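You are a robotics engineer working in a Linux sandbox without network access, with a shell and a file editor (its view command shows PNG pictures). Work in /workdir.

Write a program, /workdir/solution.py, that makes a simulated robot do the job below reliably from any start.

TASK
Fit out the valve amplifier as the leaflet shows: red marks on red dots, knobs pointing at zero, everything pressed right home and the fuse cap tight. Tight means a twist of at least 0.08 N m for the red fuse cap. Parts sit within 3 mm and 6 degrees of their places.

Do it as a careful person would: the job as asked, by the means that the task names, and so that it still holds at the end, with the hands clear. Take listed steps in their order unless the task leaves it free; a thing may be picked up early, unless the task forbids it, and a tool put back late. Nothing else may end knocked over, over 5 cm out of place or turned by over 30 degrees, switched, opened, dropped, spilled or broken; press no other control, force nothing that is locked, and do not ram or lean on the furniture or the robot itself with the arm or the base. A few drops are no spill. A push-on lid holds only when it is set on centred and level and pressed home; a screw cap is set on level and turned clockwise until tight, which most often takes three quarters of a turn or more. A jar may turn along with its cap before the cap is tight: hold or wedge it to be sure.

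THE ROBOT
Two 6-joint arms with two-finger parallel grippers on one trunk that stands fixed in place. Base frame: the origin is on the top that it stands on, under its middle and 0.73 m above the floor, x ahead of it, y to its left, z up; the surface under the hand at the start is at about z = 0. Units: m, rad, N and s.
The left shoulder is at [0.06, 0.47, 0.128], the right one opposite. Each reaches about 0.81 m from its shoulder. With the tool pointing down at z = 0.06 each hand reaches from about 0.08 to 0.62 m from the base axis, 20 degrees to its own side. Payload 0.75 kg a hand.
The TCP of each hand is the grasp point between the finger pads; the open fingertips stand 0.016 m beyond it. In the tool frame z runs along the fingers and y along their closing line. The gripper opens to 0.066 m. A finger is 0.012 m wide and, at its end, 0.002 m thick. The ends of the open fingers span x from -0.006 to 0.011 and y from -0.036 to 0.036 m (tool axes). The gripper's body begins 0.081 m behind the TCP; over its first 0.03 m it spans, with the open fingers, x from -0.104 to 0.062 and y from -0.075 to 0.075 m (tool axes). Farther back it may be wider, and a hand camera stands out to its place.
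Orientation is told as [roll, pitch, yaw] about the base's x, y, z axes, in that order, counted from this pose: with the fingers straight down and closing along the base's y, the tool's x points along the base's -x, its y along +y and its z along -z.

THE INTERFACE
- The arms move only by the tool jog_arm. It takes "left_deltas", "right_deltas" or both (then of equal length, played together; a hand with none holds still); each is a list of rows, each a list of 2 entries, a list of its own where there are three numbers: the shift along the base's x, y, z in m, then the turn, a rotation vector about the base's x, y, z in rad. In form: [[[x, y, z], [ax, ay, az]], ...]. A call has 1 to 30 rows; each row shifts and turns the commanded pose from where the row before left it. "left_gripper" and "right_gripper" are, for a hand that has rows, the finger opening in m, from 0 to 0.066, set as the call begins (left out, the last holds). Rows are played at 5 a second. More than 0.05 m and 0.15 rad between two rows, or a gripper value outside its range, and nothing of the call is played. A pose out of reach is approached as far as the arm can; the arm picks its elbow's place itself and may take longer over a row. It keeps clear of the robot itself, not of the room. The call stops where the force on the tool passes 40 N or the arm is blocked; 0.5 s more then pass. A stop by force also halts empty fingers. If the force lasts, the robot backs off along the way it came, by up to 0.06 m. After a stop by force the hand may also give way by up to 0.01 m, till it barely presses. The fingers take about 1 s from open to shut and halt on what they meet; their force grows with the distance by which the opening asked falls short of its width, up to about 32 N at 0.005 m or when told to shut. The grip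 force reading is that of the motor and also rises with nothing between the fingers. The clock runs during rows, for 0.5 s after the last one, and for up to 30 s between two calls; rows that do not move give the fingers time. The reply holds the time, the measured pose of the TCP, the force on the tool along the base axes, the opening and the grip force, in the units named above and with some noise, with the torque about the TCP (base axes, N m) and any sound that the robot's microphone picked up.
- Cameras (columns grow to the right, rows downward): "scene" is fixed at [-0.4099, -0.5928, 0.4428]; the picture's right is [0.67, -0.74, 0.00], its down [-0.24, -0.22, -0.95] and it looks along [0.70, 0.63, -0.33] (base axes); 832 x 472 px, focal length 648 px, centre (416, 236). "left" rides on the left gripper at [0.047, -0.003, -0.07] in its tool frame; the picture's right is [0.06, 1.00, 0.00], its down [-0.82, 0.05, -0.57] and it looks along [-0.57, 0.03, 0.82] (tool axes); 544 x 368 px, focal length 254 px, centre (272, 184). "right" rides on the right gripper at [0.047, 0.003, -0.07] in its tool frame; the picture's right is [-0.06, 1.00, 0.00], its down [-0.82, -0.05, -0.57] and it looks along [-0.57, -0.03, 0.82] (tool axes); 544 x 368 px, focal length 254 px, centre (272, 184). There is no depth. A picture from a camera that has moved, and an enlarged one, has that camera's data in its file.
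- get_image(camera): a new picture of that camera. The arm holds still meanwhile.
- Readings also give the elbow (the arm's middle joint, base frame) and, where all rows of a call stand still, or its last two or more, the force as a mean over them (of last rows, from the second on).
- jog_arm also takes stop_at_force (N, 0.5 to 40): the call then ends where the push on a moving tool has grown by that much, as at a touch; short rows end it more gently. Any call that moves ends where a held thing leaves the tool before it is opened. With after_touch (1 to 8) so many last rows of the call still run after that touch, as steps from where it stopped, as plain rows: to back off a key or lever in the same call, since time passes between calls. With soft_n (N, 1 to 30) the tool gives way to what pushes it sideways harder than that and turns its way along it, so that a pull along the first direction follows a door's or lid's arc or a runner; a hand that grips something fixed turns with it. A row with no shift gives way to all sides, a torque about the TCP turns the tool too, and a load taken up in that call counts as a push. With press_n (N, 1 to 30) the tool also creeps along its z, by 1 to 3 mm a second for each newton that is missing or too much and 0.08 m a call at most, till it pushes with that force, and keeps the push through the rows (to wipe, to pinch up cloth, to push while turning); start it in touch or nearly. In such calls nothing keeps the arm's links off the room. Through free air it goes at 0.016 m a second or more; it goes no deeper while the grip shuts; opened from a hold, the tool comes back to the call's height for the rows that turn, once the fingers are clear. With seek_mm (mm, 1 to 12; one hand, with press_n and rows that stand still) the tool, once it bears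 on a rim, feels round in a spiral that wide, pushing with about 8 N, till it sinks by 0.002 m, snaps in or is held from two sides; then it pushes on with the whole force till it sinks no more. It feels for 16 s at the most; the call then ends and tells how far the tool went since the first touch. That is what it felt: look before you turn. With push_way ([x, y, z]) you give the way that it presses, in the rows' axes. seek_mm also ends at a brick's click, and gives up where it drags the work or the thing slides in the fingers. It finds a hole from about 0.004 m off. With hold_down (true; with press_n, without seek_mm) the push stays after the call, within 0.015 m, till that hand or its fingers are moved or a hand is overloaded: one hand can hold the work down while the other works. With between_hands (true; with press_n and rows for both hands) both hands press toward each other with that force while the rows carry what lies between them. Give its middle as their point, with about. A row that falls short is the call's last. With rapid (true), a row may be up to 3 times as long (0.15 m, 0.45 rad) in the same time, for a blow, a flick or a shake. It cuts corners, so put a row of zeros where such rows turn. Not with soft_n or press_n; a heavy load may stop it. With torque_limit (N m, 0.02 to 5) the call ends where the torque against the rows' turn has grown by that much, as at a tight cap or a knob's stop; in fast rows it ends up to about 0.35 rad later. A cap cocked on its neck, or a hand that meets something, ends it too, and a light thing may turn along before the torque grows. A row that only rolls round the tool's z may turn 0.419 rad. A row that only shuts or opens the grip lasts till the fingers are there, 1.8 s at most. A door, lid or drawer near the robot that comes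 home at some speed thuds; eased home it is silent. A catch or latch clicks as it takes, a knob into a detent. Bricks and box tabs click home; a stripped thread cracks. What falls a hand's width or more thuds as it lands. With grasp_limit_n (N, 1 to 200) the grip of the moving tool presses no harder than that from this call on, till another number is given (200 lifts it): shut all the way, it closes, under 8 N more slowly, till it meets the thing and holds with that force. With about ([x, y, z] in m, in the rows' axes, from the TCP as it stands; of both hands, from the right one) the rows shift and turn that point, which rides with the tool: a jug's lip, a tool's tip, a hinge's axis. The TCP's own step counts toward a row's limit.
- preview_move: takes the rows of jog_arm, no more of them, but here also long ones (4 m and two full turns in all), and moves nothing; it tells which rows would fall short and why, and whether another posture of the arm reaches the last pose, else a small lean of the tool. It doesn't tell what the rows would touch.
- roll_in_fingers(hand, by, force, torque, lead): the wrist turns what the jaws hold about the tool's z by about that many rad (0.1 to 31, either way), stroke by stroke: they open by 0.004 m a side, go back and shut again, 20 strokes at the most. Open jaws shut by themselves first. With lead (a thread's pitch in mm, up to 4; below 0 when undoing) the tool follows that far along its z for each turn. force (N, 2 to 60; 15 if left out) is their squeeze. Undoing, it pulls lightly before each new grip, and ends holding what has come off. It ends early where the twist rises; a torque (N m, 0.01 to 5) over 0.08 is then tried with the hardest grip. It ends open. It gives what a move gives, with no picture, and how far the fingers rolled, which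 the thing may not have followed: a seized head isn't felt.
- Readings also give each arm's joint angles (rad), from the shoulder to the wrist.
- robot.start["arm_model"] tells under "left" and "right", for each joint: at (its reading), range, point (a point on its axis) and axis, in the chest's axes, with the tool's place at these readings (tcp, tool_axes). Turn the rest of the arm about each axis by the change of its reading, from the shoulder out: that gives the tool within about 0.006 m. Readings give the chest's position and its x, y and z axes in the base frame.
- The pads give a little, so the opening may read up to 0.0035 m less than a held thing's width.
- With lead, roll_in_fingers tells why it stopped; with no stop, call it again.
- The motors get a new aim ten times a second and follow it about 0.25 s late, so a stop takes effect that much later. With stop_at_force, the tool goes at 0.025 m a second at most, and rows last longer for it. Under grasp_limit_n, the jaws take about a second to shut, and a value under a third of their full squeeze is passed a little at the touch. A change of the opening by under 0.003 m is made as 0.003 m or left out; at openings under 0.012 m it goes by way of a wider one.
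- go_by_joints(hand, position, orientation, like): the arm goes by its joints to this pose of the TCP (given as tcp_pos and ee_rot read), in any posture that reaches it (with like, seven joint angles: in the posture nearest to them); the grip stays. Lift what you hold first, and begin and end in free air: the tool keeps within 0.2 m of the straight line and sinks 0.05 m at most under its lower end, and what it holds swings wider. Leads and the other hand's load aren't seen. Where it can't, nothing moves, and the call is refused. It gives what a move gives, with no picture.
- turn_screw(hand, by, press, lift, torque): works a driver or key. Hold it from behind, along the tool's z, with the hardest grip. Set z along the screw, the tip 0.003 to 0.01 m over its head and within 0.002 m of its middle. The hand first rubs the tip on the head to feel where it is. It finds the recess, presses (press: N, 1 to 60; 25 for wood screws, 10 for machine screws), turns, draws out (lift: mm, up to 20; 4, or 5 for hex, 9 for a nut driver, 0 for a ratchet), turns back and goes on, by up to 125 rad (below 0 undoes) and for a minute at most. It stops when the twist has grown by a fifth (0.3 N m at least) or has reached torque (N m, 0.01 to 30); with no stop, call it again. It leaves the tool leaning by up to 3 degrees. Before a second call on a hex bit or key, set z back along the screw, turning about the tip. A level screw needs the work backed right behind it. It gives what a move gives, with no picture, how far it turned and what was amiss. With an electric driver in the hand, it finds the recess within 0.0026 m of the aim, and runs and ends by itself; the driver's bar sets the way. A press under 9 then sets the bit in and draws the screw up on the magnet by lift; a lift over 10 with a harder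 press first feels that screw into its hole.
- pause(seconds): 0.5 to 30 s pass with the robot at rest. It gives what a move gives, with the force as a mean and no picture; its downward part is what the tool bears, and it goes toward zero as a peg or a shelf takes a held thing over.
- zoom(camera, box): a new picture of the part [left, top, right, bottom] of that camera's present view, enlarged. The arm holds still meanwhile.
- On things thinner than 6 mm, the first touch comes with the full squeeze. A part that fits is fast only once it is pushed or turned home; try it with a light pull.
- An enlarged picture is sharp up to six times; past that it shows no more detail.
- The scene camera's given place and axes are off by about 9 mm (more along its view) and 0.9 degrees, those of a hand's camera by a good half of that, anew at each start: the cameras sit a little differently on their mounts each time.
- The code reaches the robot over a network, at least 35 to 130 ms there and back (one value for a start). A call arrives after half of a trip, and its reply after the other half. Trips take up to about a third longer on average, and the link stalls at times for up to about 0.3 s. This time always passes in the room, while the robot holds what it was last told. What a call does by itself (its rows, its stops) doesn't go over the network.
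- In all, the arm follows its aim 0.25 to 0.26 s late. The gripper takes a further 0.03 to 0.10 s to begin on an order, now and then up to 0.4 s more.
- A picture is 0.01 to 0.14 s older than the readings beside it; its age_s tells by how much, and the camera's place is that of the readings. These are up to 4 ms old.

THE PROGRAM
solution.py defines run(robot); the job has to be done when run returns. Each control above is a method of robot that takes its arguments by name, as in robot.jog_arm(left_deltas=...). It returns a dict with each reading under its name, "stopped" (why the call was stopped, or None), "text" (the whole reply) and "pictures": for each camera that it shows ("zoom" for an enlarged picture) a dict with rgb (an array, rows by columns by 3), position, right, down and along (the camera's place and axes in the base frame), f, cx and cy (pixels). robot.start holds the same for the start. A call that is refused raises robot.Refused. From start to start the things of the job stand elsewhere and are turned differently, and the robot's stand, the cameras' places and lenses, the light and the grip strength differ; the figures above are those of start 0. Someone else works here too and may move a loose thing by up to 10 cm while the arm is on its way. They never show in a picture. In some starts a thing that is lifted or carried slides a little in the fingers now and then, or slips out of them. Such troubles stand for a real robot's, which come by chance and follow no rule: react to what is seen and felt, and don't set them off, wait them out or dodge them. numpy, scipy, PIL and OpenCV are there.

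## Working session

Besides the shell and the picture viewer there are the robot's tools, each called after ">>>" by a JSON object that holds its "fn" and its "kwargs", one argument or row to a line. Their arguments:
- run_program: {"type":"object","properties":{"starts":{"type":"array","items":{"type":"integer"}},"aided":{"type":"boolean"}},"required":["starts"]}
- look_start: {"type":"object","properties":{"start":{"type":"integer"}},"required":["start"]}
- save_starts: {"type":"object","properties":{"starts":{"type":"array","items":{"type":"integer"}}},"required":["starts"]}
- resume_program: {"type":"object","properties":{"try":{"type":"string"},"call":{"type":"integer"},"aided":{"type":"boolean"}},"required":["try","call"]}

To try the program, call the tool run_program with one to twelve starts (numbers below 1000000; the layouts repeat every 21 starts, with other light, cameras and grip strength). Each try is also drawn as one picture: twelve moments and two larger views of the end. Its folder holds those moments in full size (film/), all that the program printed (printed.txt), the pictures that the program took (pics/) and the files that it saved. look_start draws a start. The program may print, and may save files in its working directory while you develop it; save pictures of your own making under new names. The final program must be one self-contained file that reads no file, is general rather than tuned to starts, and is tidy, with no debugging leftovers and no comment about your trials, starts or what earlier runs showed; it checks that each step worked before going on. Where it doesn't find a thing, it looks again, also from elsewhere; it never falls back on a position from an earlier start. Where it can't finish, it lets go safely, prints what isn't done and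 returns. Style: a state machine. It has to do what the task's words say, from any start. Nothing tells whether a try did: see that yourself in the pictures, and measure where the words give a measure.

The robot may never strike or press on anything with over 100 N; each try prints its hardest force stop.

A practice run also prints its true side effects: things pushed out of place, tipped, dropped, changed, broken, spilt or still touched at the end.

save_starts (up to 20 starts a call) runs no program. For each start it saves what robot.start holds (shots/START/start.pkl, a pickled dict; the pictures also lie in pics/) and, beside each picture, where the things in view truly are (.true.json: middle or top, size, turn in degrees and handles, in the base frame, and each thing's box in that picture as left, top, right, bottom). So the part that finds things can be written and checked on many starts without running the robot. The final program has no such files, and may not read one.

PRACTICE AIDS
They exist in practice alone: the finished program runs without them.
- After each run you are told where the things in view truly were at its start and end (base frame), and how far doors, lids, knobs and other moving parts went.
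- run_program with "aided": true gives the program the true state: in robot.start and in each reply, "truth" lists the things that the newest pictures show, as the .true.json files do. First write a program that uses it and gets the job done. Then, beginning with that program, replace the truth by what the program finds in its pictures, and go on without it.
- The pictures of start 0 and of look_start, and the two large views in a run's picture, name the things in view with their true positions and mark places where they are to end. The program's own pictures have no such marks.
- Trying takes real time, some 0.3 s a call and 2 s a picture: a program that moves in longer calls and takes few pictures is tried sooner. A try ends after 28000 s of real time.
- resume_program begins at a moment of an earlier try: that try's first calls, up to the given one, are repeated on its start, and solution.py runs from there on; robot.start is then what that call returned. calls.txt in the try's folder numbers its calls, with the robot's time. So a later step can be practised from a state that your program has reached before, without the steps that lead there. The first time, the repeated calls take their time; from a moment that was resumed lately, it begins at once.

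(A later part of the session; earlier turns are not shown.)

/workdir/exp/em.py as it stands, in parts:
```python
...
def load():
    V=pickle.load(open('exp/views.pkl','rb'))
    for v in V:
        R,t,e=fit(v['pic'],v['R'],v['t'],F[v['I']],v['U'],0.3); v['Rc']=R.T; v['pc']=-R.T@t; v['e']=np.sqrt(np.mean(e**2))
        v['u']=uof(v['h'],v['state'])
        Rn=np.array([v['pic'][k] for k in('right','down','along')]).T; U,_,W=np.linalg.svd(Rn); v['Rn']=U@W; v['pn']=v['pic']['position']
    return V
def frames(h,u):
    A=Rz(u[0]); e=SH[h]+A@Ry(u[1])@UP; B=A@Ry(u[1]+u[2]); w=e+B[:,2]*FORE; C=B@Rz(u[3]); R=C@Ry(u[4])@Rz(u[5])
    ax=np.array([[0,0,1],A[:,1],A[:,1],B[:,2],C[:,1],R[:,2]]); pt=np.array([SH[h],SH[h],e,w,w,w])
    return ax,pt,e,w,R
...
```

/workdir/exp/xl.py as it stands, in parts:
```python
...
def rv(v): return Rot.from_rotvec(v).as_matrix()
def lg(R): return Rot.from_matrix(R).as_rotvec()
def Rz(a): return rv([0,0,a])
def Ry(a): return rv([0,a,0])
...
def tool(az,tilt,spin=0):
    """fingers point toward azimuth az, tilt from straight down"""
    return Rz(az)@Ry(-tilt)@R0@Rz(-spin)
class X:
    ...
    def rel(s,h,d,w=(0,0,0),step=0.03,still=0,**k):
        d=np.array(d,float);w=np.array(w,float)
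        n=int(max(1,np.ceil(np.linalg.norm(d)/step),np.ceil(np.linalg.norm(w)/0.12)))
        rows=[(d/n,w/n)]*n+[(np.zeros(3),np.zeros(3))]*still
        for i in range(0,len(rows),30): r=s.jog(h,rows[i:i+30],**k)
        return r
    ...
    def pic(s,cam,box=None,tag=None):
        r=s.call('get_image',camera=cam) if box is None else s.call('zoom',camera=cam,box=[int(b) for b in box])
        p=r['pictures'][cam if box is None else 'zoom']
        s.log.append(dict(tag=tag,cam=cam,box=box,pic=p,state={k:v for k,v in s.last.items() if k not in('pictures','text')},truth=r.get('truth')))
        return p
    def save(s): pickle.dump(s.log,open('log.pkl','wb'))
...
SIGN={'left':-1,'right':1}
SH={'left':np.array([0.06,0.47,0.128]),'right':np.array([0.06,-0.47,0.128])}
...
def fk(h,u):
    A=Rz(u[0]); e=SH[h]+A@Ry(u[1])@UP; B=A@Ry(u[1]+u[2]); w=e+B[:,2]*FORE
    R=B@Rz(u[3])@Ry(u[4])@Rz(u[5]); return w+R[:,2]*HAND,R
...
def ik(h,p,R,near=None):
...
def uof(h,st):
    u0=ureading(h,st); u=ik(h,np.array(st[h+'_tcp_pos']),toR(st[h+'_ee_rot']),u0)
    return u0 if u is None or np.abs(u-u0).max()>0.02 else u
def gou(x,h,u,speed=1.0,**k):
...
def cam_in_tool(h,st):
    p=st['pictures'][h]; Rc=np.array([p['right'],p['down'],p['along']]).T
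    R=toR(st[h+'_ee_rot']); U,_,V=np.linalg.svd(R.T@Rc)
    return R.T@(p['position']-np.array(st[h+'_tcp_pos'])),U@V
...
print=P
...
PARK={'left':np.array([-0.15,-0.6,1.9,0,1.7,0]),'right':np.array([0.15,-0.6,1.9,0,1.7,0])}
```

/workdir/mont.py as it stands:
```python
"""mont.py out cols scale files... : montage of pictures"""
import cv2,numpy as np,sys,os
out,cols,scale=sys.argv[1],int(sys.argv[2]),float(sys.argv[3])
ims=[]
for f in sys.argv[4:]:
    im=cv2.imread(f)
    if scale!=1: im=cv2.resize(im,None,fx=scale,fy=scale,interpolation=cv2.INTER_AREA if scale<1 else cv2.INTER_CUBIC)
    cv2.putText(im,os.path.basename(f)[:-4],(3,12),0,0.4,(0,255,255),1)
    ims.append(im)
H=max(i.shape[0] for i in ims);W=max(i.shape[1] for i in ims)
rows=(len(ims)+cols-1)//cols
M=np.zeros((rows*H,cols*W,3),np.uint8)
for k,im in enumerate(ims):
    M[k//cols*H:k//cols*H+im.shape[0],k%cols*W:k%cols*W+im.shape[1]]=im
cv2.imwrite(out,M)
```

```bash
cd /workdir; cat > exp/em2.py <<'E'
from em import *
V=load()
V=[v for v in V if not(v['s']==5)] + [dict(v,s=(5 if abs(v['ch']['yaw']+85)<1 else 55)) for v in V if v['s']==5]
print([(s,h,sum(v['s']==s and v['h']==h for v in V)) for s in(5,55,6,14) for h in SIGN])
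g=np.array([0,0,-1.])
def tau(h,u):
    ax,pt,e,w,R=frames(h,u); B=(w-e)/FORE
    ms=[(SH[h]+(e-SH[h])*0.7,0.8,1),(e+B*0.1,0.32,2),(e+B*0.24,0.41,3),(w+R[:,2]*0.045,0.12,4),(w+R[:,2]*0.11-R[:,0]*0.02,0.45,5)]
    return np.array([sum(m*9.8*ax[j]@np.cross(p-pt[j],g) for p,m,k in ms if k>=j) for j in range(6)])
for v in V: v['tau']=tau(v['h'],v['u']); v['fr']=frames(v['h'],v['u'])
def model(v,off,comp,back,mnt):
    dq=off+comp*v['tau']+back*np.tanh(v['tau']/0.03)
    p0,R0_=fk(v['h'],v['u']); p1,R1=fk(v['h'],v['u']+dq)
    c=R0_.T@(v['pn']-p0)+mnt[:3]; Rm=R0_.T@v['Rn']
    return p1+R1@c,R1@rv(mnt[3:])@Rm
for mode in('off','comp','back'):
  for s in(5,6,14):
    W=[v for v in V if v['s']==s or (s==5 and v['s']==55)]
    def un(x): return {h:(x[24*k:24*k+6],x[24*k+6:24*k+12]*(mode!='off'),x[24*k+12:24*k+18]*(mode=='back'),x[24*k+18:24*k+24]) for k,h in enumerate(SIGN)}
    def res(x,raw=False):
        m=un(x); o=[]
        for v in W:
            c=x[52:56] if v['s']==55 else x[48:52]
            C=np.array(v['ch']['centre'])*[1,1,0]+[c[0],c[1],x[50]]; Rc=Rz(np.radians(v['ch']['yaw'])+c[3])
            p,R=model(v,*m[v['h']])
            o.append(np.r_[(C+Rc@v['pc']-p)*1000,lg(Rc@v['Rc']@R.T)*200])
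        if raw: return np.array(o)
        return np.r_[np.concatenate(o),x[:48]*10,x[48:]*[500,500,50,100,500,500,50,100]]
    x=least_squares(res,np.zeros(56)).x; r=res(x,True)
    print(mode,s,'rms mm',np.sqrt((r[:,:3]**2).mean(0)),'deg',np.degrees(np.sqrt((r[:,3:]**2).mean(0))/200),'chassis',x[48:52]*1000)
    if mode!='off':
      for h,m in un(x).items(): print('   ',h,'off',np.degrees(m[0]),'comp',np.degrees(m[1]),'back',np.degrees(m[2]),'mnt',m[3][:3]*1000,np.degrees(m[3][3:]))
    if mode=='back' and s==6:
        for v,e in zip(W,r): print(v['h'][0],v['u'],v['tau'],e[:3],np.degrees(Rz(-v['u'][0])@e[3:]/200))
E
python3 exp/em2.py
```

```text
[(5, 'left', 25), (5, 'right', 15), (55, 'left', 0), (55, 'right', 0), (6, 'left', 26), (6, 'right', 17), (14, 'left', 18), (14, 'right', 17)]
off 5 rms mm [0.5  0.29 0.49] deg [0.1  0.11 0.07] chassis [ 4.24  0.82 10.15 -6.25]
off 6 rms mm [0.34 0.36 0.43] deg [0.25 0.28 0.35] chassis [0.51 0.04 7.4  5.66]
off 14 rms mm [1.23 0.82 0.74] deg [0.17 0.18 0.51] chassis [-2.76 -0.35  4.83  8.12]
comp 5 rms mm [0.48 0.3  0.4 ] deg [0.07 0.07 0.08] chassis [ 4.16  1.31  9.94 -5.88]
    left off [-1.06 -0.26  0.36  2.44 -2.01  1.2 ] comp [ 0.    0.02 -0.13  0.66  0.21  1.03] back [-0.  0. -0. -0.  0.  0.] mnt [ 0.85 -4.16 -2.67] [-0.09 -0.09  0.23]
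    right off [-0.96 -0.31 -0.02  3.02 -0.77  1.06] comp [ 0.    0.   -0.02  0.12  0.01 -0.29] back [-0. -0.  0. -0.  0.  0.] mnt [1.64 2.1  8.6 ] [0.14 0.27 0.24]
comp 6 rms mm [0.41 0.34 0.4 ] deg [0.21 0.27 0.35] chassis [ 0.64 -0.51  6.76  5.09]
    left off [ 0.39  0.21 -0.21 -0.65  0.88  0.33] comp [-0.   -0.01  0.01  0.31  0.27 -0.36] back [-0. -0. -0.  0.  0.  0.] mnt [-2.49 -5.5   5.85] [ 0.49  0.26 -0.05]
    right off [ 1.95  0.21 -0.37 -5.07  0.63  0.84] comp [-0.    0.    0.01  1.28 -1.71 -0.07] back [-0. -0. -0. -0. -0. -0.] mnt [ 3.3   0.92 -5.16] [-0.14 -0.9   0.39]
comp 14 rms mm [1.15 0.77 0.7 ] deg [0.14 0.12 0.47] chassis [-2.77 -0.37  3.95  8.24]
    left off [-0.99 -0.01 -0.1   3.1   0.32 -2.37] comp [0.   0.01 0.03 0.88 1.32 0.1 ] back [-0. -0.  0. -0.  0.  0.] mnt [-3.72  1.37 12.01] [ 0.08 -0.72 -1.13]
    right off [ 1.38  0.42 -0.22 -3.48  1.08 -0.02] comp [ 0.   -0.01  0.22  2.1   0.23  3.14] back [ 0.  0. -0. -0. -0. -0.] mnt [0.48 3.25 8.57] [-0.33 -0.62  2.28]
back 5 rms mm [0.47 0.29 0.41] deg [0.07 0.08 0.08] chassis [ 4.17  1.28  9.89 -5.88]
    left off [-1.07 -0.13  0.17  2.44 -2.03  1.21] comp [ 0.    0.02 -0.12  0.73  0.02  0.38] back [-0.   -0.13  0.17 -0.02  0.07  0.04] mnt [ 0.83 -4.17 -2.65] [-0.09 -0.09  0.21]
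    right off [-0.97 -0.15 -0.05  3.04 -0.8   1.03] comp [ 0.    0.    0.02  0.25 -0.2   0.6 ] back [-0.   -0.15 -0.05 -0.05  0.07 -0.08] mnt [1.63 2.12 8.56] [0.15 0.27 0.25]
back 6 rms mm [0.41 0.36 0.39] deg [0.21 0.27 0.32] chassis [ 0.65 -0.43  6.85  5.16]
    left off [ 0.4   0.1  -0.11 -0.65  0.89  0.33] comp [-0.   -0.01  0.01  0.31  0.23 -0.75] back [-0.    0.1  -0.11 -0.    0.01  0.02] mnt [-2.48 -5.5   5.79] [ 0.49  0.26 -0.05]
    right off [ 1.94  0.2  -0.38 -5.08  0.24  0.84] comp [ 0.   -0.02  0.12  3.76 -1.3  -4.74] back [ 0.    0.03 -0.38 -0.5   0.24  0.36] mnt [ 3.52  0.92 -4.98] [-0.14 -0.78  0.38]
l [-0.34 -0.66  2.05 -0.64  1.24 -0.76] [ 0.    0.73  3.22  0.24  0.27 -0.06] [-0.55 -0.07 -0.58] [-0.01  0.   -0.07]
l [-0.32 -0.56  2.15 -0.65  1.14  0.83] [ 0.    1.23  3.23  0.33  0.21 -0.02] [-0.37 -0.22 -0.38] [-0.02 -0.04 -0.01]
l [-0.41 -0.45  2.4  -0.88  0.69  0.72] [ 0.    1.71  3.13  0.24  0.17 -0.03] [-0.55 -0.05 -0.03] [ 0.03 -0.03 -0.02]
l [-0.68 -0.44  2.36 -0.85  0.5  -0.22] [ 0.    1.87  3.22  0.12  0.26 -0.07] [-0.3  -0.01 -0.34] [-0.05  0.02 -0.01]
l [-0.27 -0.7   2.44 -0.91  0.98 -0.05] [ 0.    0.55  3.24  0.31  0.16 -0.07] [-0.33 -0.16 -0.72] [-0.01 -0.03 -0.06]
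l [-0.08 -0.18  2.29 -1.12  1.18  1.14] [ 0.    2.75  2.66  0.4  -0.16 -0.06] [ 0.04 -0.04 -0.58] [-0.09 -0.01 -0.03]
l [-0.14 -0.09  1.83 -0.78  1.36  0.47] [ 0.    3.64  3.05  0.38  0.05 -0.06] [ 0.1   0.1  -0.27] [-0.03  0.03 -0.06]
l [-0.38  0.    1.57 -0.56  1.45  0.41] [ 0.    4.19  3.09  0.31  0.12 -0.04] [ 0.39 -0.3   0.01] [-0.03 -0.   -0.04]
l [-0.53 -0.1   1.38 -0.26  1.54  0.79] [0.   3.6  3.05 0.19 0.23 0.  ] [ 0.39 -0.33  0.37] [-0.02 -0.01 -0.01]
l [-0.81 -0.16  1.41 -0.2   1.47 -0.63] [ 0.    3.26  3.08  0.05  0.28 -0.03] [ 0.49 -0.13  0.35] [-0.01  0.02 -0.02]
l [-0.71 -0.17  1.7  -0.34  1.18 -0.06] [ 0.    3.42  3.25  0.15  0.29 -0.03] [ 0.57 -0.02  0.31] [-0.03  0.02 -0.02]
l [-0.56 -0.45  1.84 -0.11  1.16  1.09] [0.   1.83 3.24 0.13 0.34 0.04] [-0.59 -0.42  0.21] [ 0.01 -0.07 -0.  ]
l [-1.02 -0.45  1.85  0.08  1.15 -0.91] [ 0.    1.86  3.25 -0.11  0.34 -0.03] [ 0.05 -0.09  0.15] [0.01 0.01 0.03]
l [-0.93 -0.42  2.03 -0.03  0.76 -0.87] [ 0.    2.15  3.37 -0.06  0.41 -0.05] [-0.2   0.06  0.06] [0.02 0.   0.02]
l [-1.15 -0.51  2.06  0.25  0.83 -1.77] [ 0.    1.57  3.31 -0.18  0.35 -0.06] [ 0.05 -0.01 -0.03] [-0.03 -0.01  0.02]
l [-1.2  -0.58  1.91  0.22  1.18 -1.68] [ 0.    1.1   3.17 -0.19  0.31 -0.05] [0.14 0.01 0.09] [-0.04 -0.02  0.03]
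l [-1.33 -0.54  1.95  0.39  1.16 -1.81] [ 0.    1.29  3.18 -0.27  0.26 -0.05] [0.07 0.08 0.13] [-0.03 -0.04  0.02]
l [-1.33 -0.54  1.95  0.39  1.16 -1.81] [ 0.    1.29  3.18 -0.27  0.26 -0.05] [0.04 0.05 0.09] [-0.01 -0.03  0.04]
l [-1.33 -0.34  1.77  0.46  1.37 -1.26] [ 0.    2.29  3.12 -0.3   0.2  -0.01] [ 0.53 -0.48  0.6 ] [-0.    0.04  0.06]
l [-1.18 -0.58  2.01  0.29  1.07 -1.6 ] [ 0.    1.15  3.24 -0.22  0.31 -0.05] [-0.09  0.08  0.18] [-0.02 -0.    0.03]
l [-1.18 -0.26  2.35  1.36  0.68 -1.25] [ 0.    2.57  2.95 -0.28 -0.08  0.04] [-0.64 -0.78 -0.36] [0.16 0.02 0.14]
l [-0.87 -0.63  2.38  0.27  0.51 -0.75] [ 0.    1.    3.37 -0.11  0.44 -0.03] [-0.56 -0.1  -0.36] [ 0.04 -0.03  0.01]
l [-0.66  0.47  0.86 -0.26  1.28  2.03] [0.   6.56 3.1  0.21 0.24 0.05] [0.29 0.01 0.43] [-0.   -0.07 -0.05]
l [-0.84  0.72  0.25  0.11  1.72  1.65] [0.   7.07 2.66 0.03 0.23 0.04] [0.34 0.3  0.01] [-0.06  0.   -0.  ]
l [-0.95  0.71  0.27  0.46  1.72  0.99] [ 0.    7.09  2.71 -0.14  0.28  0.05] [0.23 0.07 0.01] [-0.07  0.05  0.02]
l [-0.95  0.74  0.26  0.44  1.72  0.87] [ 0.    7.22  2.74 -0.14  0.28  0.05] [0.38 0.1  0.03] [-0.05  0.04  0.02]
r [ 0.97 -0.04  1.52  0.01  1.21 -0.04] [ 0.    4.14  3.25 -0.01  0.31 -0.  ] [0.16 0.81 0.19] [-0.47  0.17 -0.36]
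r [ 0.83 -0.43  1.66 -0.02  1.32 -1.62] [ 0.    1.78  3.08 -0.07  0.3  -0.05] [ 1.   -0.38  1.36] [-0.47 -0.23 -0.57]
r [ 0.6  -0.58  1.95  0.37  1.16 -0.55] [ 0.    1.17  3.25 -0.2   0.35  0.  ] [-0.21  0.17 -0.16] [-0.2   0.13 -0.24]
r [ 0.67 -0.59  2.15  0.23  0.86 -1.35] [ 0.    1.19  3.32 -0.17  0.36 -0.05] [-0.43  0.02  0.35] [-0.19 -0.06 -0.39]
r [ 0.67 -0.88  2.03  0.33  1.28  0.22] [ 0.   -0.43  3.1  -0.13  0.41  0.04] [-0.32  0.22 -0.25] [-0.45  0.04 -0.19]
r [ 1.07 -1.02  2.3   0.03  1.03  0.93] [ 0.   -0.81  3.27  0.05  0.43  0.05] [-0.24  0.17 -0.11] [ 0.15  0.05 -0.04]
r [ 1.33 -1.03  2.35 -0.24  0.98  1.25] [ 0.   -0.86  3.27  0.18  0.41  0.06] [ 0.05 -0.07 -0.16] [-0.14  0.06 -0.21]
r [ 1.33 -1.03  2.35 -0.24  0.98  1.26] [ 0.   -0.86  3.27  0.18  0.41  0.06] [-0.01 -0.09  0.03] [-0.13  0.08 -0.21]
r [ 1.33 -1.03  2.35 -0.24  0.98  1.26] [ 0.   -0.86  3.27  0.18  0.41  0.06] [ 0.06 -0.05 -0.03] [-0.13  0.1  -0.22]
r [ 1.33 -1.03  2.35 -0.24  0.98  1.26] [ 0.   -0.86  3.27  0.18  0.41  0.06] [ 0.46 -0.25 -0.36] [-0.14  0.08 -0.19]
r [ 0.59 -1.1   2.24  0.5   1.2   0.6 ] [ 0.   -1.26  3.11 -0.17  0.41  0.07] [0.15 0.01 0.38] [-0.13 -0.5   0.11]
r [ 1.04 -1.07  2.18  0.04  1.24  0.83] [ 0.   -1.19  3.07  0.04  0.43  0.05] [-0.17  0.6   0.43] [ 0.12 -0.17 -0.05]
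r [ 1.31 -1.24  2.75 -0.56  0.41  1.83] [ 0.   -1.38  3.44  0.2   0.42  0.08] [ 0.42 -0.92 -0.65] [-0.07 -0.08  0.07]
r [ 0.88 -0.97  2.38 -0.02  0.43  2.39] [ 0.   -0.46  3.42  0.07  0.5   0.06] [-1.04 -0.16  0.03] [ 0.15 -0.04  0.22]
r [ 0.45 -0.58  1.76  0.65  1.45  0.45] [ 0.    0.96  3.03 -0.27  0.3   0.06] [-0.34  0.65 -0.09] [-0.02  0.21  0.04]
r [ 0.45 -0.65  1.69  0.54  1.63  0.44] [ 0.    0.38  2.83 -0.21  0.31  0.05] [-0.35  0.92  0.3 ] [-0.27  0.15 -0.1 ]
r [ 0.82 -1.14  2.07 -0.02  1.65 -0.42] [ 0.   -1.8   2.72 -0.02  0.36 -0.02] [ 0.7   0.82 -0.67] [1.87 0.22 1.84]
back 14 rms mm [1.13 0.72 0.69] deg [0.13 0.15 0.46] chassis [-2.82 -0.25  4.06  8.31]
    left off [-0.98 -0.08  0.09  3.09  0.34 -2.37] comp [ 0.    0.01 -0.05  0.92  1.61 -0.07] back [ 0.    0.08  0.09 -0.01 -0.09  0.02] mnt [-3.72  1.4  11.91] [ 0.07 -0.72 -1.12]
    right off [ 1.41  0.45 -0.15 -3.54  1.05 -0.06] comp [-0.   -0.01  0.23  0.86  0.01  2.  ] back [-0.   -0.01 -0.15  0.28  0.1   0.07] mnt [0.53 3.31 8.5 ] [-0.32 -0.62  2.36]
```

```bash
cd /workdir; cat > exp/em3.py <<'E'
from em import *
V=load()
for s in(5,6,14):
    L=pickle.load(open(f'runs/006_start{s}/log.pkl','rb'))
    for v in V:
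        if v['s']==s:
            pv=L[v['n']-1]; v['dir']=np.sign(v['u']-uof(v['h'],pv['state']))
def model(v,off,back,mnt):
    dq=off+back*v['dir']
    p0,R0_=fk(v['h'],v['u']); p1,R1=fk(v['h'],v['u']+dq)
    c=R0_.T@(v['pn']-p0)+mnt[:3]; Rm=R0_.T@v['Rn']
    return p1+R1@c,R1@rv(mnt[3:])@Rm
for s in(5,6,14):
  for h in SIGN:
    W=[v for v in V if v['s']==s and v['h']==h]
    def res(x,raw=False):
        o=[]
        for v in W:
            C=np.array(v['ch']['centre'])*[1,1,0]+x[18:21]; Rc=Rz(np.radians(v['ch']['yaw'])+x[21])
            p,R=model(v,x[:6],x[6:12],x[12:18])
            o.append(np.r_[(C+Rc@v['pc']-p)*1000,lg(Rc@v['Rc']@R.T)*300])
        if raw: return np.array(o)
        return np.r_[np.concatenate(o),x[:18]*10,x[18:]*[500,500,50,100]]
    x=least_squares(res,np.zeros(22),loss='soft_l1',f_scale=0.5).x; r=res(x,True)
    print(s,h,'rms mm',np.sqrt((r[:,:3]**2).mean(0)),'deg',np.degrees(np.sqrt((r[:,3:]**2).mean(0))/300),'chassis',x[18:]*1000)
    print('   off',np.degrees(x[:6]),'back',np.degrees(x[6:12]),'mnt',x[12:15]*1000,np.degrees(x[15:18]))
    if s==14:
        for v,e in zip(W,r): print(v['n'],v['u'],v['dir'].astype(int),e[:3],np.degrees(Rz(-v['u'][0])@e[3:]/300),len(v['I']),v['ch']['centre'][:2])
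E
python3 exp/em3.py
```

```text
5 left rms mm [0.6  0.29 0.51] deg [0.12 0.11 0.06] chassis [ 3.39 -0.67  9.31 -9.08]
   off [-1.31 -0.06 -0.07  2.46 -2.11  1.13] back [-0.    0.02  0.01 -0.06 -0.01  0.01] mnt [ 0.77 -4.04 -2.39] [-0.11 -0.07  0.19]
5 right rms mm [0.29 0.26 0.46] deg [0.03 0.03 0.03] chassis [ 0.68  3.43 10.77  0.08]
   off [-0.6  -0.28 -0.16  3.07 -0.72  0.69] back [ 0.01  0.01 -0.01  0.01 -0.01  0.  ] mnt [1.54 2.52 8.23] [0.19 0.28 0.61]
6 left rms mm [0.22 0.26 0.26] deg [0.04 0.04 0.02] chassis [-0.79  0.46  8.58  3.82]
   off [ 0.36  0.05 -0.15 -0.67  1.01  0.17] back [-0.01 -0.   -0.   -0.02 -0.01 -0.  ] mnt [-2.27 -5.41  4.08] [0.44 0.32 0.15]
6 right rms mm [0.37 0.42 0.3 ] deg [0.36 0.45 0.62] chassis [-0.38 -2.05  9.47  5.05]
   off [ 2.07  0.21 -0.61 -5.52  0.09  0.8 ] back [-0.01  0.03  0.05 -0.06 -0.03  0.01] mnt [ 3.94  1.46 -7.34] [-0.06 -0.57  0.8 ]
14 left rms mm [0.42 0.35 0.39] deg [0.09 0.22 0.03] chassis [-1.15  3.84  6.76 11.78]
   off [-0.6  -0.17  0.31  3.24  0.49 -2.  ] back [-0.02  0.02 -0.01 -0.   -0.01 -0.01] mnt [-3.07  1.29  8.02] [-0.   -0.69 -1.32]
2 [-0.21 -0.31  1.98 -0.78  1.53  1.41] [ 1  1  1  1 -1  1] [-0.35 -0.21 -0.34] [ 0.23 -0.17  0.03] 35 [0.25, -0.015]
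9 [-0.48 -0.96  2.27 -0.73  1.29 -0.52] [-1  1 -1  1  1 -1] [-1.18 -0.   -0.06] [ 0.22 -0.05  0.01] 32 [0.25, -0.015]
10 [-0.7  -0.46  1.69 -0.46  1.63 -0.8 ] [-1  1 -1  1  1 -1] [-0.23 -0.53  0.25] [ 0.03  0.02 -0.03] 39 [0.25, -0.015]
11 [-0.76 -0.31  1.77 -0.62  1.3  -1.1 ] [-1  1  1 -1 -1 -1] [0.21 0.33 0.04] [-0.03 -0.01 -0.01] 40 [0.25, -0.015]
12 [-0.63 -0.26  1.67 -0.52  1.55  0.01] [ 1  1 -1  1  1  1] [-0.04 -0.31  0.45] [0.07 0.02 0.  ] 39 [0.25, -0.015]
13 [-0.53 -0.21  1.82 -0.66  1.52 -0.5 ] [ 1  1  1 -1 -1 -1] [ 0.26 -0.22 -0.03] [ 0.04 -0.03  0.01] 38 [0.25, -0.015]
14 [-0.52  0.1   1.41 -0.62  1.68  0.5 ] [ 1  1 -1  1  1  1] [ 0.26  0.1  -0.16] [ 0.04 -0.06  0.03] 39 [0.25, -0.015]
15 [-0.58  0.09  1.16 -0.6   1.89  0.02] [-1 -1 -1  1  1 -1] [ 0.26 -0.33 -0.43] [ 0.01  0.01 -0.  ] 40 [0.25, -0.015]
16 [-0.39  0.1   1.13 -0.51  1.87  1.16] [ 1  1 -1  1 -1  1] [ 0.18 -0.43 -0.47] [ 0.07 -0.   -0.01] 39 [0.25, -0.015]
17 [-0.14  0.16  1.34 -0.73  1.89  0.67] [ 1  1  1 -1  1 -1] [-0.5   0.08 -0.32] [ 0.2  -0.16  0.08] 34 [0.25, -0.015]
19 [-0.6   0.4   1.24 -0.59  1.55  0.91] [-1  1 -1  1 -1 -1] [ 0.41 -0.18 -0.24] [-0.04 -0.02  0.01] 36 [0.25, -0.015]
20 [-0.82  0.5   0.46 -0.25  1.91  2.28] [-1  1 -1  1  1  1] [ 0.11  0.12 -0.2 ] [-0.11  0.12  0.01] 42 [0.25, -0.015]
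21 [-0.51 -0.58  1.83 -0.35  1.38  1.76] [ 1 -1  1 -1 -1 -1] [-0.36 -0.76 -0.35] [ 0.16  0.11 -0.03] 40 [0.25, -0.015]
22 [-1.14 -0.29  2.04 -0.05  0.81  0.01] [-1  1  1  1 -1 -1] [-0.58  0.2   0.73] [-0.24  0.07 -0.02] 37 [0.25, -0.015]
23 [-1.34 -0.33  1.94  0.06  0.93 -1.41] [-1 -1 -1  1  1 -1] [0.3  0.41 0.95] [-0.37  0.08 -0.02] 28 [0.25, -0.015]
24 [-1.34 -0.44  1.87  0.28  1.29  0.65] [-1 -1 -1  1  1  1] [0.26 0.39 0.23] [-0.41  0.12 -0.05] 39 [0.25, -0.015]
25 [-1.34 -0.45  1.92  0.24  1.25  0.38] [ 1 -1  1 -1 -1 -1] [0.52 0.37 0.24] [-0.43  0.1   0.  ] 38 [0.25, -0.015]
26 [-1.31 -0.46  1.99  0.22  1.21  0.38] [ 1 -1  1 -1 -1  1] [-0.13  0.36  0.31] [-0.37  0.09 -0.02] 38 [0.25, -0.015]
14 right rms mm [1.01 1.22 0.47] deg [0.06 0.1  0.82] chassis [-0.32 -5.29  9.42  1.09]
   off [ 0.88  0.18  0.07 -3.96  1.56  1.04] back [-0.04  0.    0.01 -0.06 -0.03  0.  ] mnt [1.62 2.83 5.09] [-0.52 -0.31  1.42]
27 [ 0.19 -0.23  1.61  0.69  1.84 -0.03] [ 1  1 -1  1  1 -1] [-0.11  0.65  0.39] [-0.11 -0.28 -0.  ] 43 [0.25, -0.015]
33 [ 0.42 -0.03  1.54  0.58  1.45 -2.46] [ 1 -1 -1 -1 -1 -1] [0.21 0.57 0.45] [-0.16  0.03  0.06] 43 [0.25, -0.015]
34 [ 0.49  0.21  1.54  0.66  1.6  -0.89] [1 1 1 1 1 1] [ 0.59 -0.22  0.5 ] [-0.01 -0.09 -0.14] 42 [0.25, -0.015]
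35 [ 0.29  0.02  1.29  0.68  1.97 -0.94] [-1 -1 -1  1  1 -1] [-0.2   0.52  0.9 ] [-0.08 -0.13 -0.04] 43 [0.25, -0.015]
36 [ 0.85  0.19  1.18  0.26  1.68 -1.11] [ 1  1 -1 -1 -1 -1] [ 0.01  0.05 -0.45] [-0.03 -0.02 -0.07] 42 [0.25, -0.015]
37 [ 0.69  0.3   0.94  0.43  1.96 -0.69] [-1  1 -1  1  1  1] [0.26 0.49 0.21] [-0.05  0.04 -0.08] 43 [0.25, -0.015]
38 [ 0.77  0.55  0.44  0.26  1.99 -1.62] [ 1  1 -1 -1  1 -1] [-1.31 -0.43 -1.16] [ 0.    0.09 -0.14] 38 [0.25, -0.015]
39 [ 0.85 -0.43  2.06  0.22  1.   -1.59] [ 1 -1  1 -1 -1  1] [ 0.29  0.05 -0.22] [0.01 0.   0.04] 42 [0.25, -0.015]
40 [ 1.06 -0.3   2.11  0.2   0.73 -0.72] [ 1  1  1 -1 -1  1] [ 0.48 -0.16 -0.48] [ 0.06 -0.06 -0.03] 42 [0.25, -0.015]
41 [ 1.14 -0.7   2.16 -0.04  1.11  0.13] [ 1 -1  1 -1  1  1] [ 0.45 -0.19 -0.07] [-0.01  0.02  0.  ] 39 [0.25, -0.015]
42 [ 1.1  -1.03  2.33  0.07  1.14  0.33] [-1 -1  1  1  1  1] [ 0.09 -0.38  0.18] [0.1  0.05 0.02] 39 [0.25, -0.015]
43 [ 0.82 -0.92  2.29  0.46  1.17  0.31] [-1  1 -1  1  1 -1] [ 0.02 -0.05 -0.03] [-0.   -0.05 -0.01] 42 [0.25, -0.015]
44 [ 0.99 -0.87  1.91  0.16  1.47  0.25] [ 1  1 -1 -1  1 -1] [-0.26 -0.19  0.19] [-0.1  -0.02  0.06] 40 [0.25, -0.015]
45 [ 1.34 -0.69  1.89 -0.23  1.49  0.29] [ 1  1 -1 -1  1  1] [-0.01 -0.29 -0.48] [0.02 0.08 0.03] 42 [0.25, -0.015]
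46 [ 1.34 -0.69  1.88 -0.19  1.48  0.53] [-1  1 -1  1 -1  1] [-0.22 -0.06 -0.12] [ 0.08  0.03 -0.01] 41 [0.25, -0.015]
47 [ 1.35 -0.68  1.88 -0.2   1.48  0.53] [ 1  1 -1 -1 -1  1] [-0.08 -0.15 -0.3 ] [-0.04  0.02  0.02] 41 [0.25, -0.015]
49 [ 1.31 -1.07  2.03 -0.33  1.49 -0.47] [ 1 -1  1 -1 -1  1] [-3.81  4.83  0.18] [0.08 0.09 3.38] 37 [0.25, -0.015]
```

```bash
cd /workdir
cat > solution.py <<'E'
import sys; sys.path.insert(0,'/workdir/exp')
from xl import *
def run(robot):
    x=X(robot); x.mount={h:cam_in_tool(h,robot.start) for h in SIGN}
    rng=np.random.default_rng(2); jl=[]
    def rec(h,tag): jl.append((h,tag,ik(h,*x.cmd[h],uof(h,x.last)),{k:v for k,v in x.last.items() if k not in('pictures',)}))
    for h in SIGN: rec(h,'start')
    for h in SIGN: gou(x,h,PARK[h]); rec(h,'park')
    for h in SIGN:
        s=SIGN[h]
        for base in([0.6*s,-0.3,1.7,0.3*s,1.4,0.3],[0.5*s,0.25,1.2,-0.4*s,1.0,-0.5]):
            u=np.array(base); gou(x,h,u); rec(h,'base')
            for k in range(22):
                u=u+rng.choice([-1,1],6)*rng.choice([0.002,0.006,0.012,0.03],6)
                gou(x,h,u); rec(h,'step')
                if k%5==0: x.rel(h,[0,0,0],still=3); rec(h,'still')
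        gou(x,h,PARK[h])
    print(x.last['text'])
    pickle.dump(jl,open('jl.pkl','wb'))
    # gripper portraits: left hand hangs in the middle, right hand looks
    for spin,g in((0,0.066),(np.pi/2,0.066),(np.pi/4,0.03),(0,0.03)):
        p=np.array([0.27,0.17,0.25]); R=tool(0,0,spin-np.pi/2)
        gou(x,'left',ik('left',p,R),grip=g)
        if spin==0 and g>0.05:
            c,Rc=x.mount['right']; R=tool(np.pi/2,np.radians(65),0); u=ik('right',np.array([0.27,-0.03,0.27]),R); print(u)
            gou(x,'right',u); print(x.last['text'])
        x.rel('left',[0,0,0],still=2)
        x.pic('right',tag='grip'); x.pic('right',[200,100,340,200],tag='grip')
    # falling short
    gou(x,'right',PARK['right'])
    r=x.rel('left',[-0.25,-0.12,0]); print(r['text'],r['stopped']); print(x.cmd['left'][0])
    r=x.rel('left',[0.1,0,0]); print(r['text'],r['stopped'])
    x.save()
E
```

```text
(no output)
```

>>> {"fn": "run_program", "kwargs": {
  "starts": [5,9],
  "aided": true
}}

```text
start 5: the program ran to its end; ended at 146 s after 136 calls; force stops 0; side effects: none; picture: runs/007_start5/film.png
truly, at the start (base frame, m): amplifier chassis middle [0.387, 0.084, 0.048], turned -85.0 degrees; small valve middle [0.379, 0.384, 0.05], turned -68.0 degrees; small valve middle [0.381, 0.318, 0.05], turned -118.0 degrees; large valve middle [0.447, 0.32, 0.059], turned -103.0 degrees; blue can capacitor middle [0.188, 0.268, 0.017], turned 68.0 degrees; red fuse cap middle [0.361, -0.117, 0.011], turned -141.0 degrees; large cream knob middle [0.093, 0.044, 0.01], turned -88.0 degrees; small cream knob middle [0.194, 0.127, 0.01], turned -23.0 degrees; valve guard middle [0.498, -0.187, 0.032], turned -179.0 degrees; orange dotted key middle [0.415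, -0.456, 0.009], turned -91.0 degrees; blue dotted key middle [0.415, -0.51, 0.009], turned -89.0 degrees; purple dotted key middle [0.415, -0.402, 0.009], turned -90.0 degrees; black key middle [0.27, -0.45, 0.015], turned -92.0 degrees; black key middle [0.27, -0.505, 0.015], turned -86.0 degrees; green dotted key middle [0.415, -0.348, 0.009], turned -89.0 degrees; black key middle [0.27, -0.395, 0.015], turned -89.0 degrees
truly, at the end (base frame, m): amplifier chassis middle [0.387, 0.084, 0.048], turned -85.0 degrees; small valve middle [0.379, 0.384, 0.05], turned -68.0 degrees; small valve middle [0.381, 0.318, 0.05], turned -118.0 degrees; large valve middle [0.447, 0.32, 0.059], turned -103.0 degrees; blue can capacitor middle [0.188, 0.268, 0.017], turned 68.0 degrees; red fuse cap middle [0.361, -0.117, 0.011], turned -141.0 degrees; large cream knob middle [0.093, 0.044, 0.01], turned -88.0 degrees; small cream knob middle [0.194, 0.127, 0.01], turned -23.0 degrees; valve guard middle [0.498, -0.187, 0.032], turned -179.0 degrees; black key middle [0.27, -0.45, 0.015], turned -92.0 degrees; black key middle [0.27, -0.395, 0.015], turned -89.0 degrees; black key middle [0.27, -0.505, 0.015], turned -86.0 degrees; orange dotted key middle [0.415, -0.456, 0.009], turned -91.0 degrees; purple dotted key middle [0.415, -0.402, 0.009], turned -90.0 degrees; blue dotted key middle [0.415, -0.51, 0.009], turned -89.0 degrees; beech fuse block middle [0.19, -0.118, 0.008], turned -68.0 degrees

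start 9: the program ran to its end; ended at 142 s after 136 calls; force stops 0; side effects: none; picture: runs/007_start9/film.png
truly, at the start (base frame, m): amplifier chassis middle [0.37, 0.034, 0.048], turned -87.0 degrees; ceramic fuse middle [0.236, -0.165, 0.021], turned -62.0 degrees; small valve middle [0.269, 0.352, 0.015], turned -79.0 degrees; small valve middle [0.272, 0.237, 0.05], turned -120.0 degrees; large valve middle [0.338, 0.237, 0.059], turned -105.0 degrees; blue can capacitor middle [0.426, 0.285, 0.017], turned 170.0 degrees; red fuse cap middle [0.237, -0.225, 0.011], turned 70.0 degrees; large cream knob middle [0.142, 0.205, 0.01], turned -71.0 degrees; small cream knob middle [0.215, -0.041, 0.01], turned 37.0 degrees; valve guard middle [0.386, -0.279, 0.032], turned 91.0 degrees; beech fuse block middle [0.236, -0.165, 0.008], turned -62.0 degrees; beech valve block middle [0.305, 0.27, 0.011], turned -90.0 degrees; leaflet middle [0.578, 0.041, 0.133], turned -87.0 degrees; green dotted key middle [0.365, -0.398, 0.009], turned -89.0 degrees; purple dotted key middle [0.365, -0.452, 0.009], turned -90.0 degrees
truly, at the end (base frame, m): amplifier chassis middle [0.37, 0.034, 0.048], turned -87.0 degrees; ceramic fuse middle [0.236, -0.165, 0.021], turned -62.0 degrees; small valve middle [0.269, 0.352, 0.015], turned -79.0 degrees; small valve middle [0.272, 0.237, 0.05], turned -120.0 degrees; large valve middle [0.338, 0.237, 0.059], turned -105.0 degrees; blue can capacitor middle [0.426, 0.285, 0.017], turned 170.0 degrees; red fuse cap middle [0.237, -0.225, 0.011], turned 70.0 degrees; large cream knob middle [0.142, 0.205, 0.01], turned -71.0 degrees; valve guard middle [0.386, -0.279, 0.032], turned 91.0 degrees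; black key middle [0.22, -0.445, 0.015], turned -89.0 degrees; black key middle [0.22, -0.5, 0.015], turned -92.0 degrees; beech valve block middle [0.305, 0.27, 0.011], turned -90.0 degrees; purple dotted key middle [0.365, -0.452, 0.009], turned -90.0 degrees; green dotted key middle [0.365, -0.398, 0.009], turned -89.0 degrees; black key middle [0.22, -0.555, 0.015], turned -86.0 degrees; orange dotted key middle [0.365, -0.506, 0.009], turned -91.0 degrees
```

```bash
cd /workdir; d=runs/007_start5; grep -v -e force -e moment -e chest -e elbow -e opening $d/log.txt | tail -32;  python3 mont.py v/a.png 3 1 $(ls $d/pics/*.png | tail -8)
```

```text
left_joint angles: [0.14, -0.597, 0.0, 1.895, 0.012, 1.703, -0.007]
right_tcp_pos: [0.2588, -0.4389, 0.2951]
right_ee_rot: [-0.007, -0.153, 0.159]
right_joint angles: [0.162, -0.592, 0.0, 1.885, -0.007, 1.695, 0.002]
right joints allow a turn about the tool's z of: [2.967, -2.967]
[ 0.88934641 -0.05422143  1.88234839  1.18847726  0.6628002  -1.42931393]
t: 125.7
left_tcp_pos: [0.2708, 0.1729, 0.2484]
left_ee_rot: [-0.023, 0.002, -1.564]
left_joint angles: [0.944, 0.028, 0.0, 1.47, 0.017, 1.66, -0.62]
right_tcp_pos: [0.272, -0.0317, 0.2676]
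right_ee_rot: [0.016, -1.135, 1.553]
right_joint angles: [0.881, -0.052, 0.0, 1.888, 1.197, 0.667, -1.436]
right joints allow a turn about the tool's z of: [4.538, -1.571]
t: 144.4
left_tcp_pos: [0.1442, 0.1118, 0.2482]
left_ee_rot: [-0.016, 0.005, -1.571]
left_joint angles: [1.333, 0.037, 0.0, 1.459, 0.014, 1.656, -0.237]
left hand out of reach, approached as far as the arm can: row 6 (row 6: the arm would meet the robot's body; short by 0.025 m and 0.0 rad)
right_tcp_pos: [0.2561, -0.4402, 0.292]
right_ee_rot: [0.002, -0.142, 0.154]
right_joint angles: [0.148, -0.595, 0.0, 1.895, 0.002, 1.7, -0.007]
left joints allow a turn about the tool's z of: [2.793, -3.142]
[0.02 0.05 0.25]
t: 145.8
left_tcp_pos: [0.2414, 0.1111, 0.2467]
left_ee_rot: [-0.019, 0.005, -1.567]
left_joint angles: [1.096, 0.161, 0.0, 1.304, 0.014, 1.691, -0.471]
right_tcp_pos: [0.2561, -0.4402, 0.2922]
right_ee_rot: [0.002, -0.142, 0.154]
right_joint angles: [0.148, -0.595, 0.0, 1.895, 0.002, 1.7, -0.007]
left joints allow a turn about the tool's z of: [2.443, -3.491]
```

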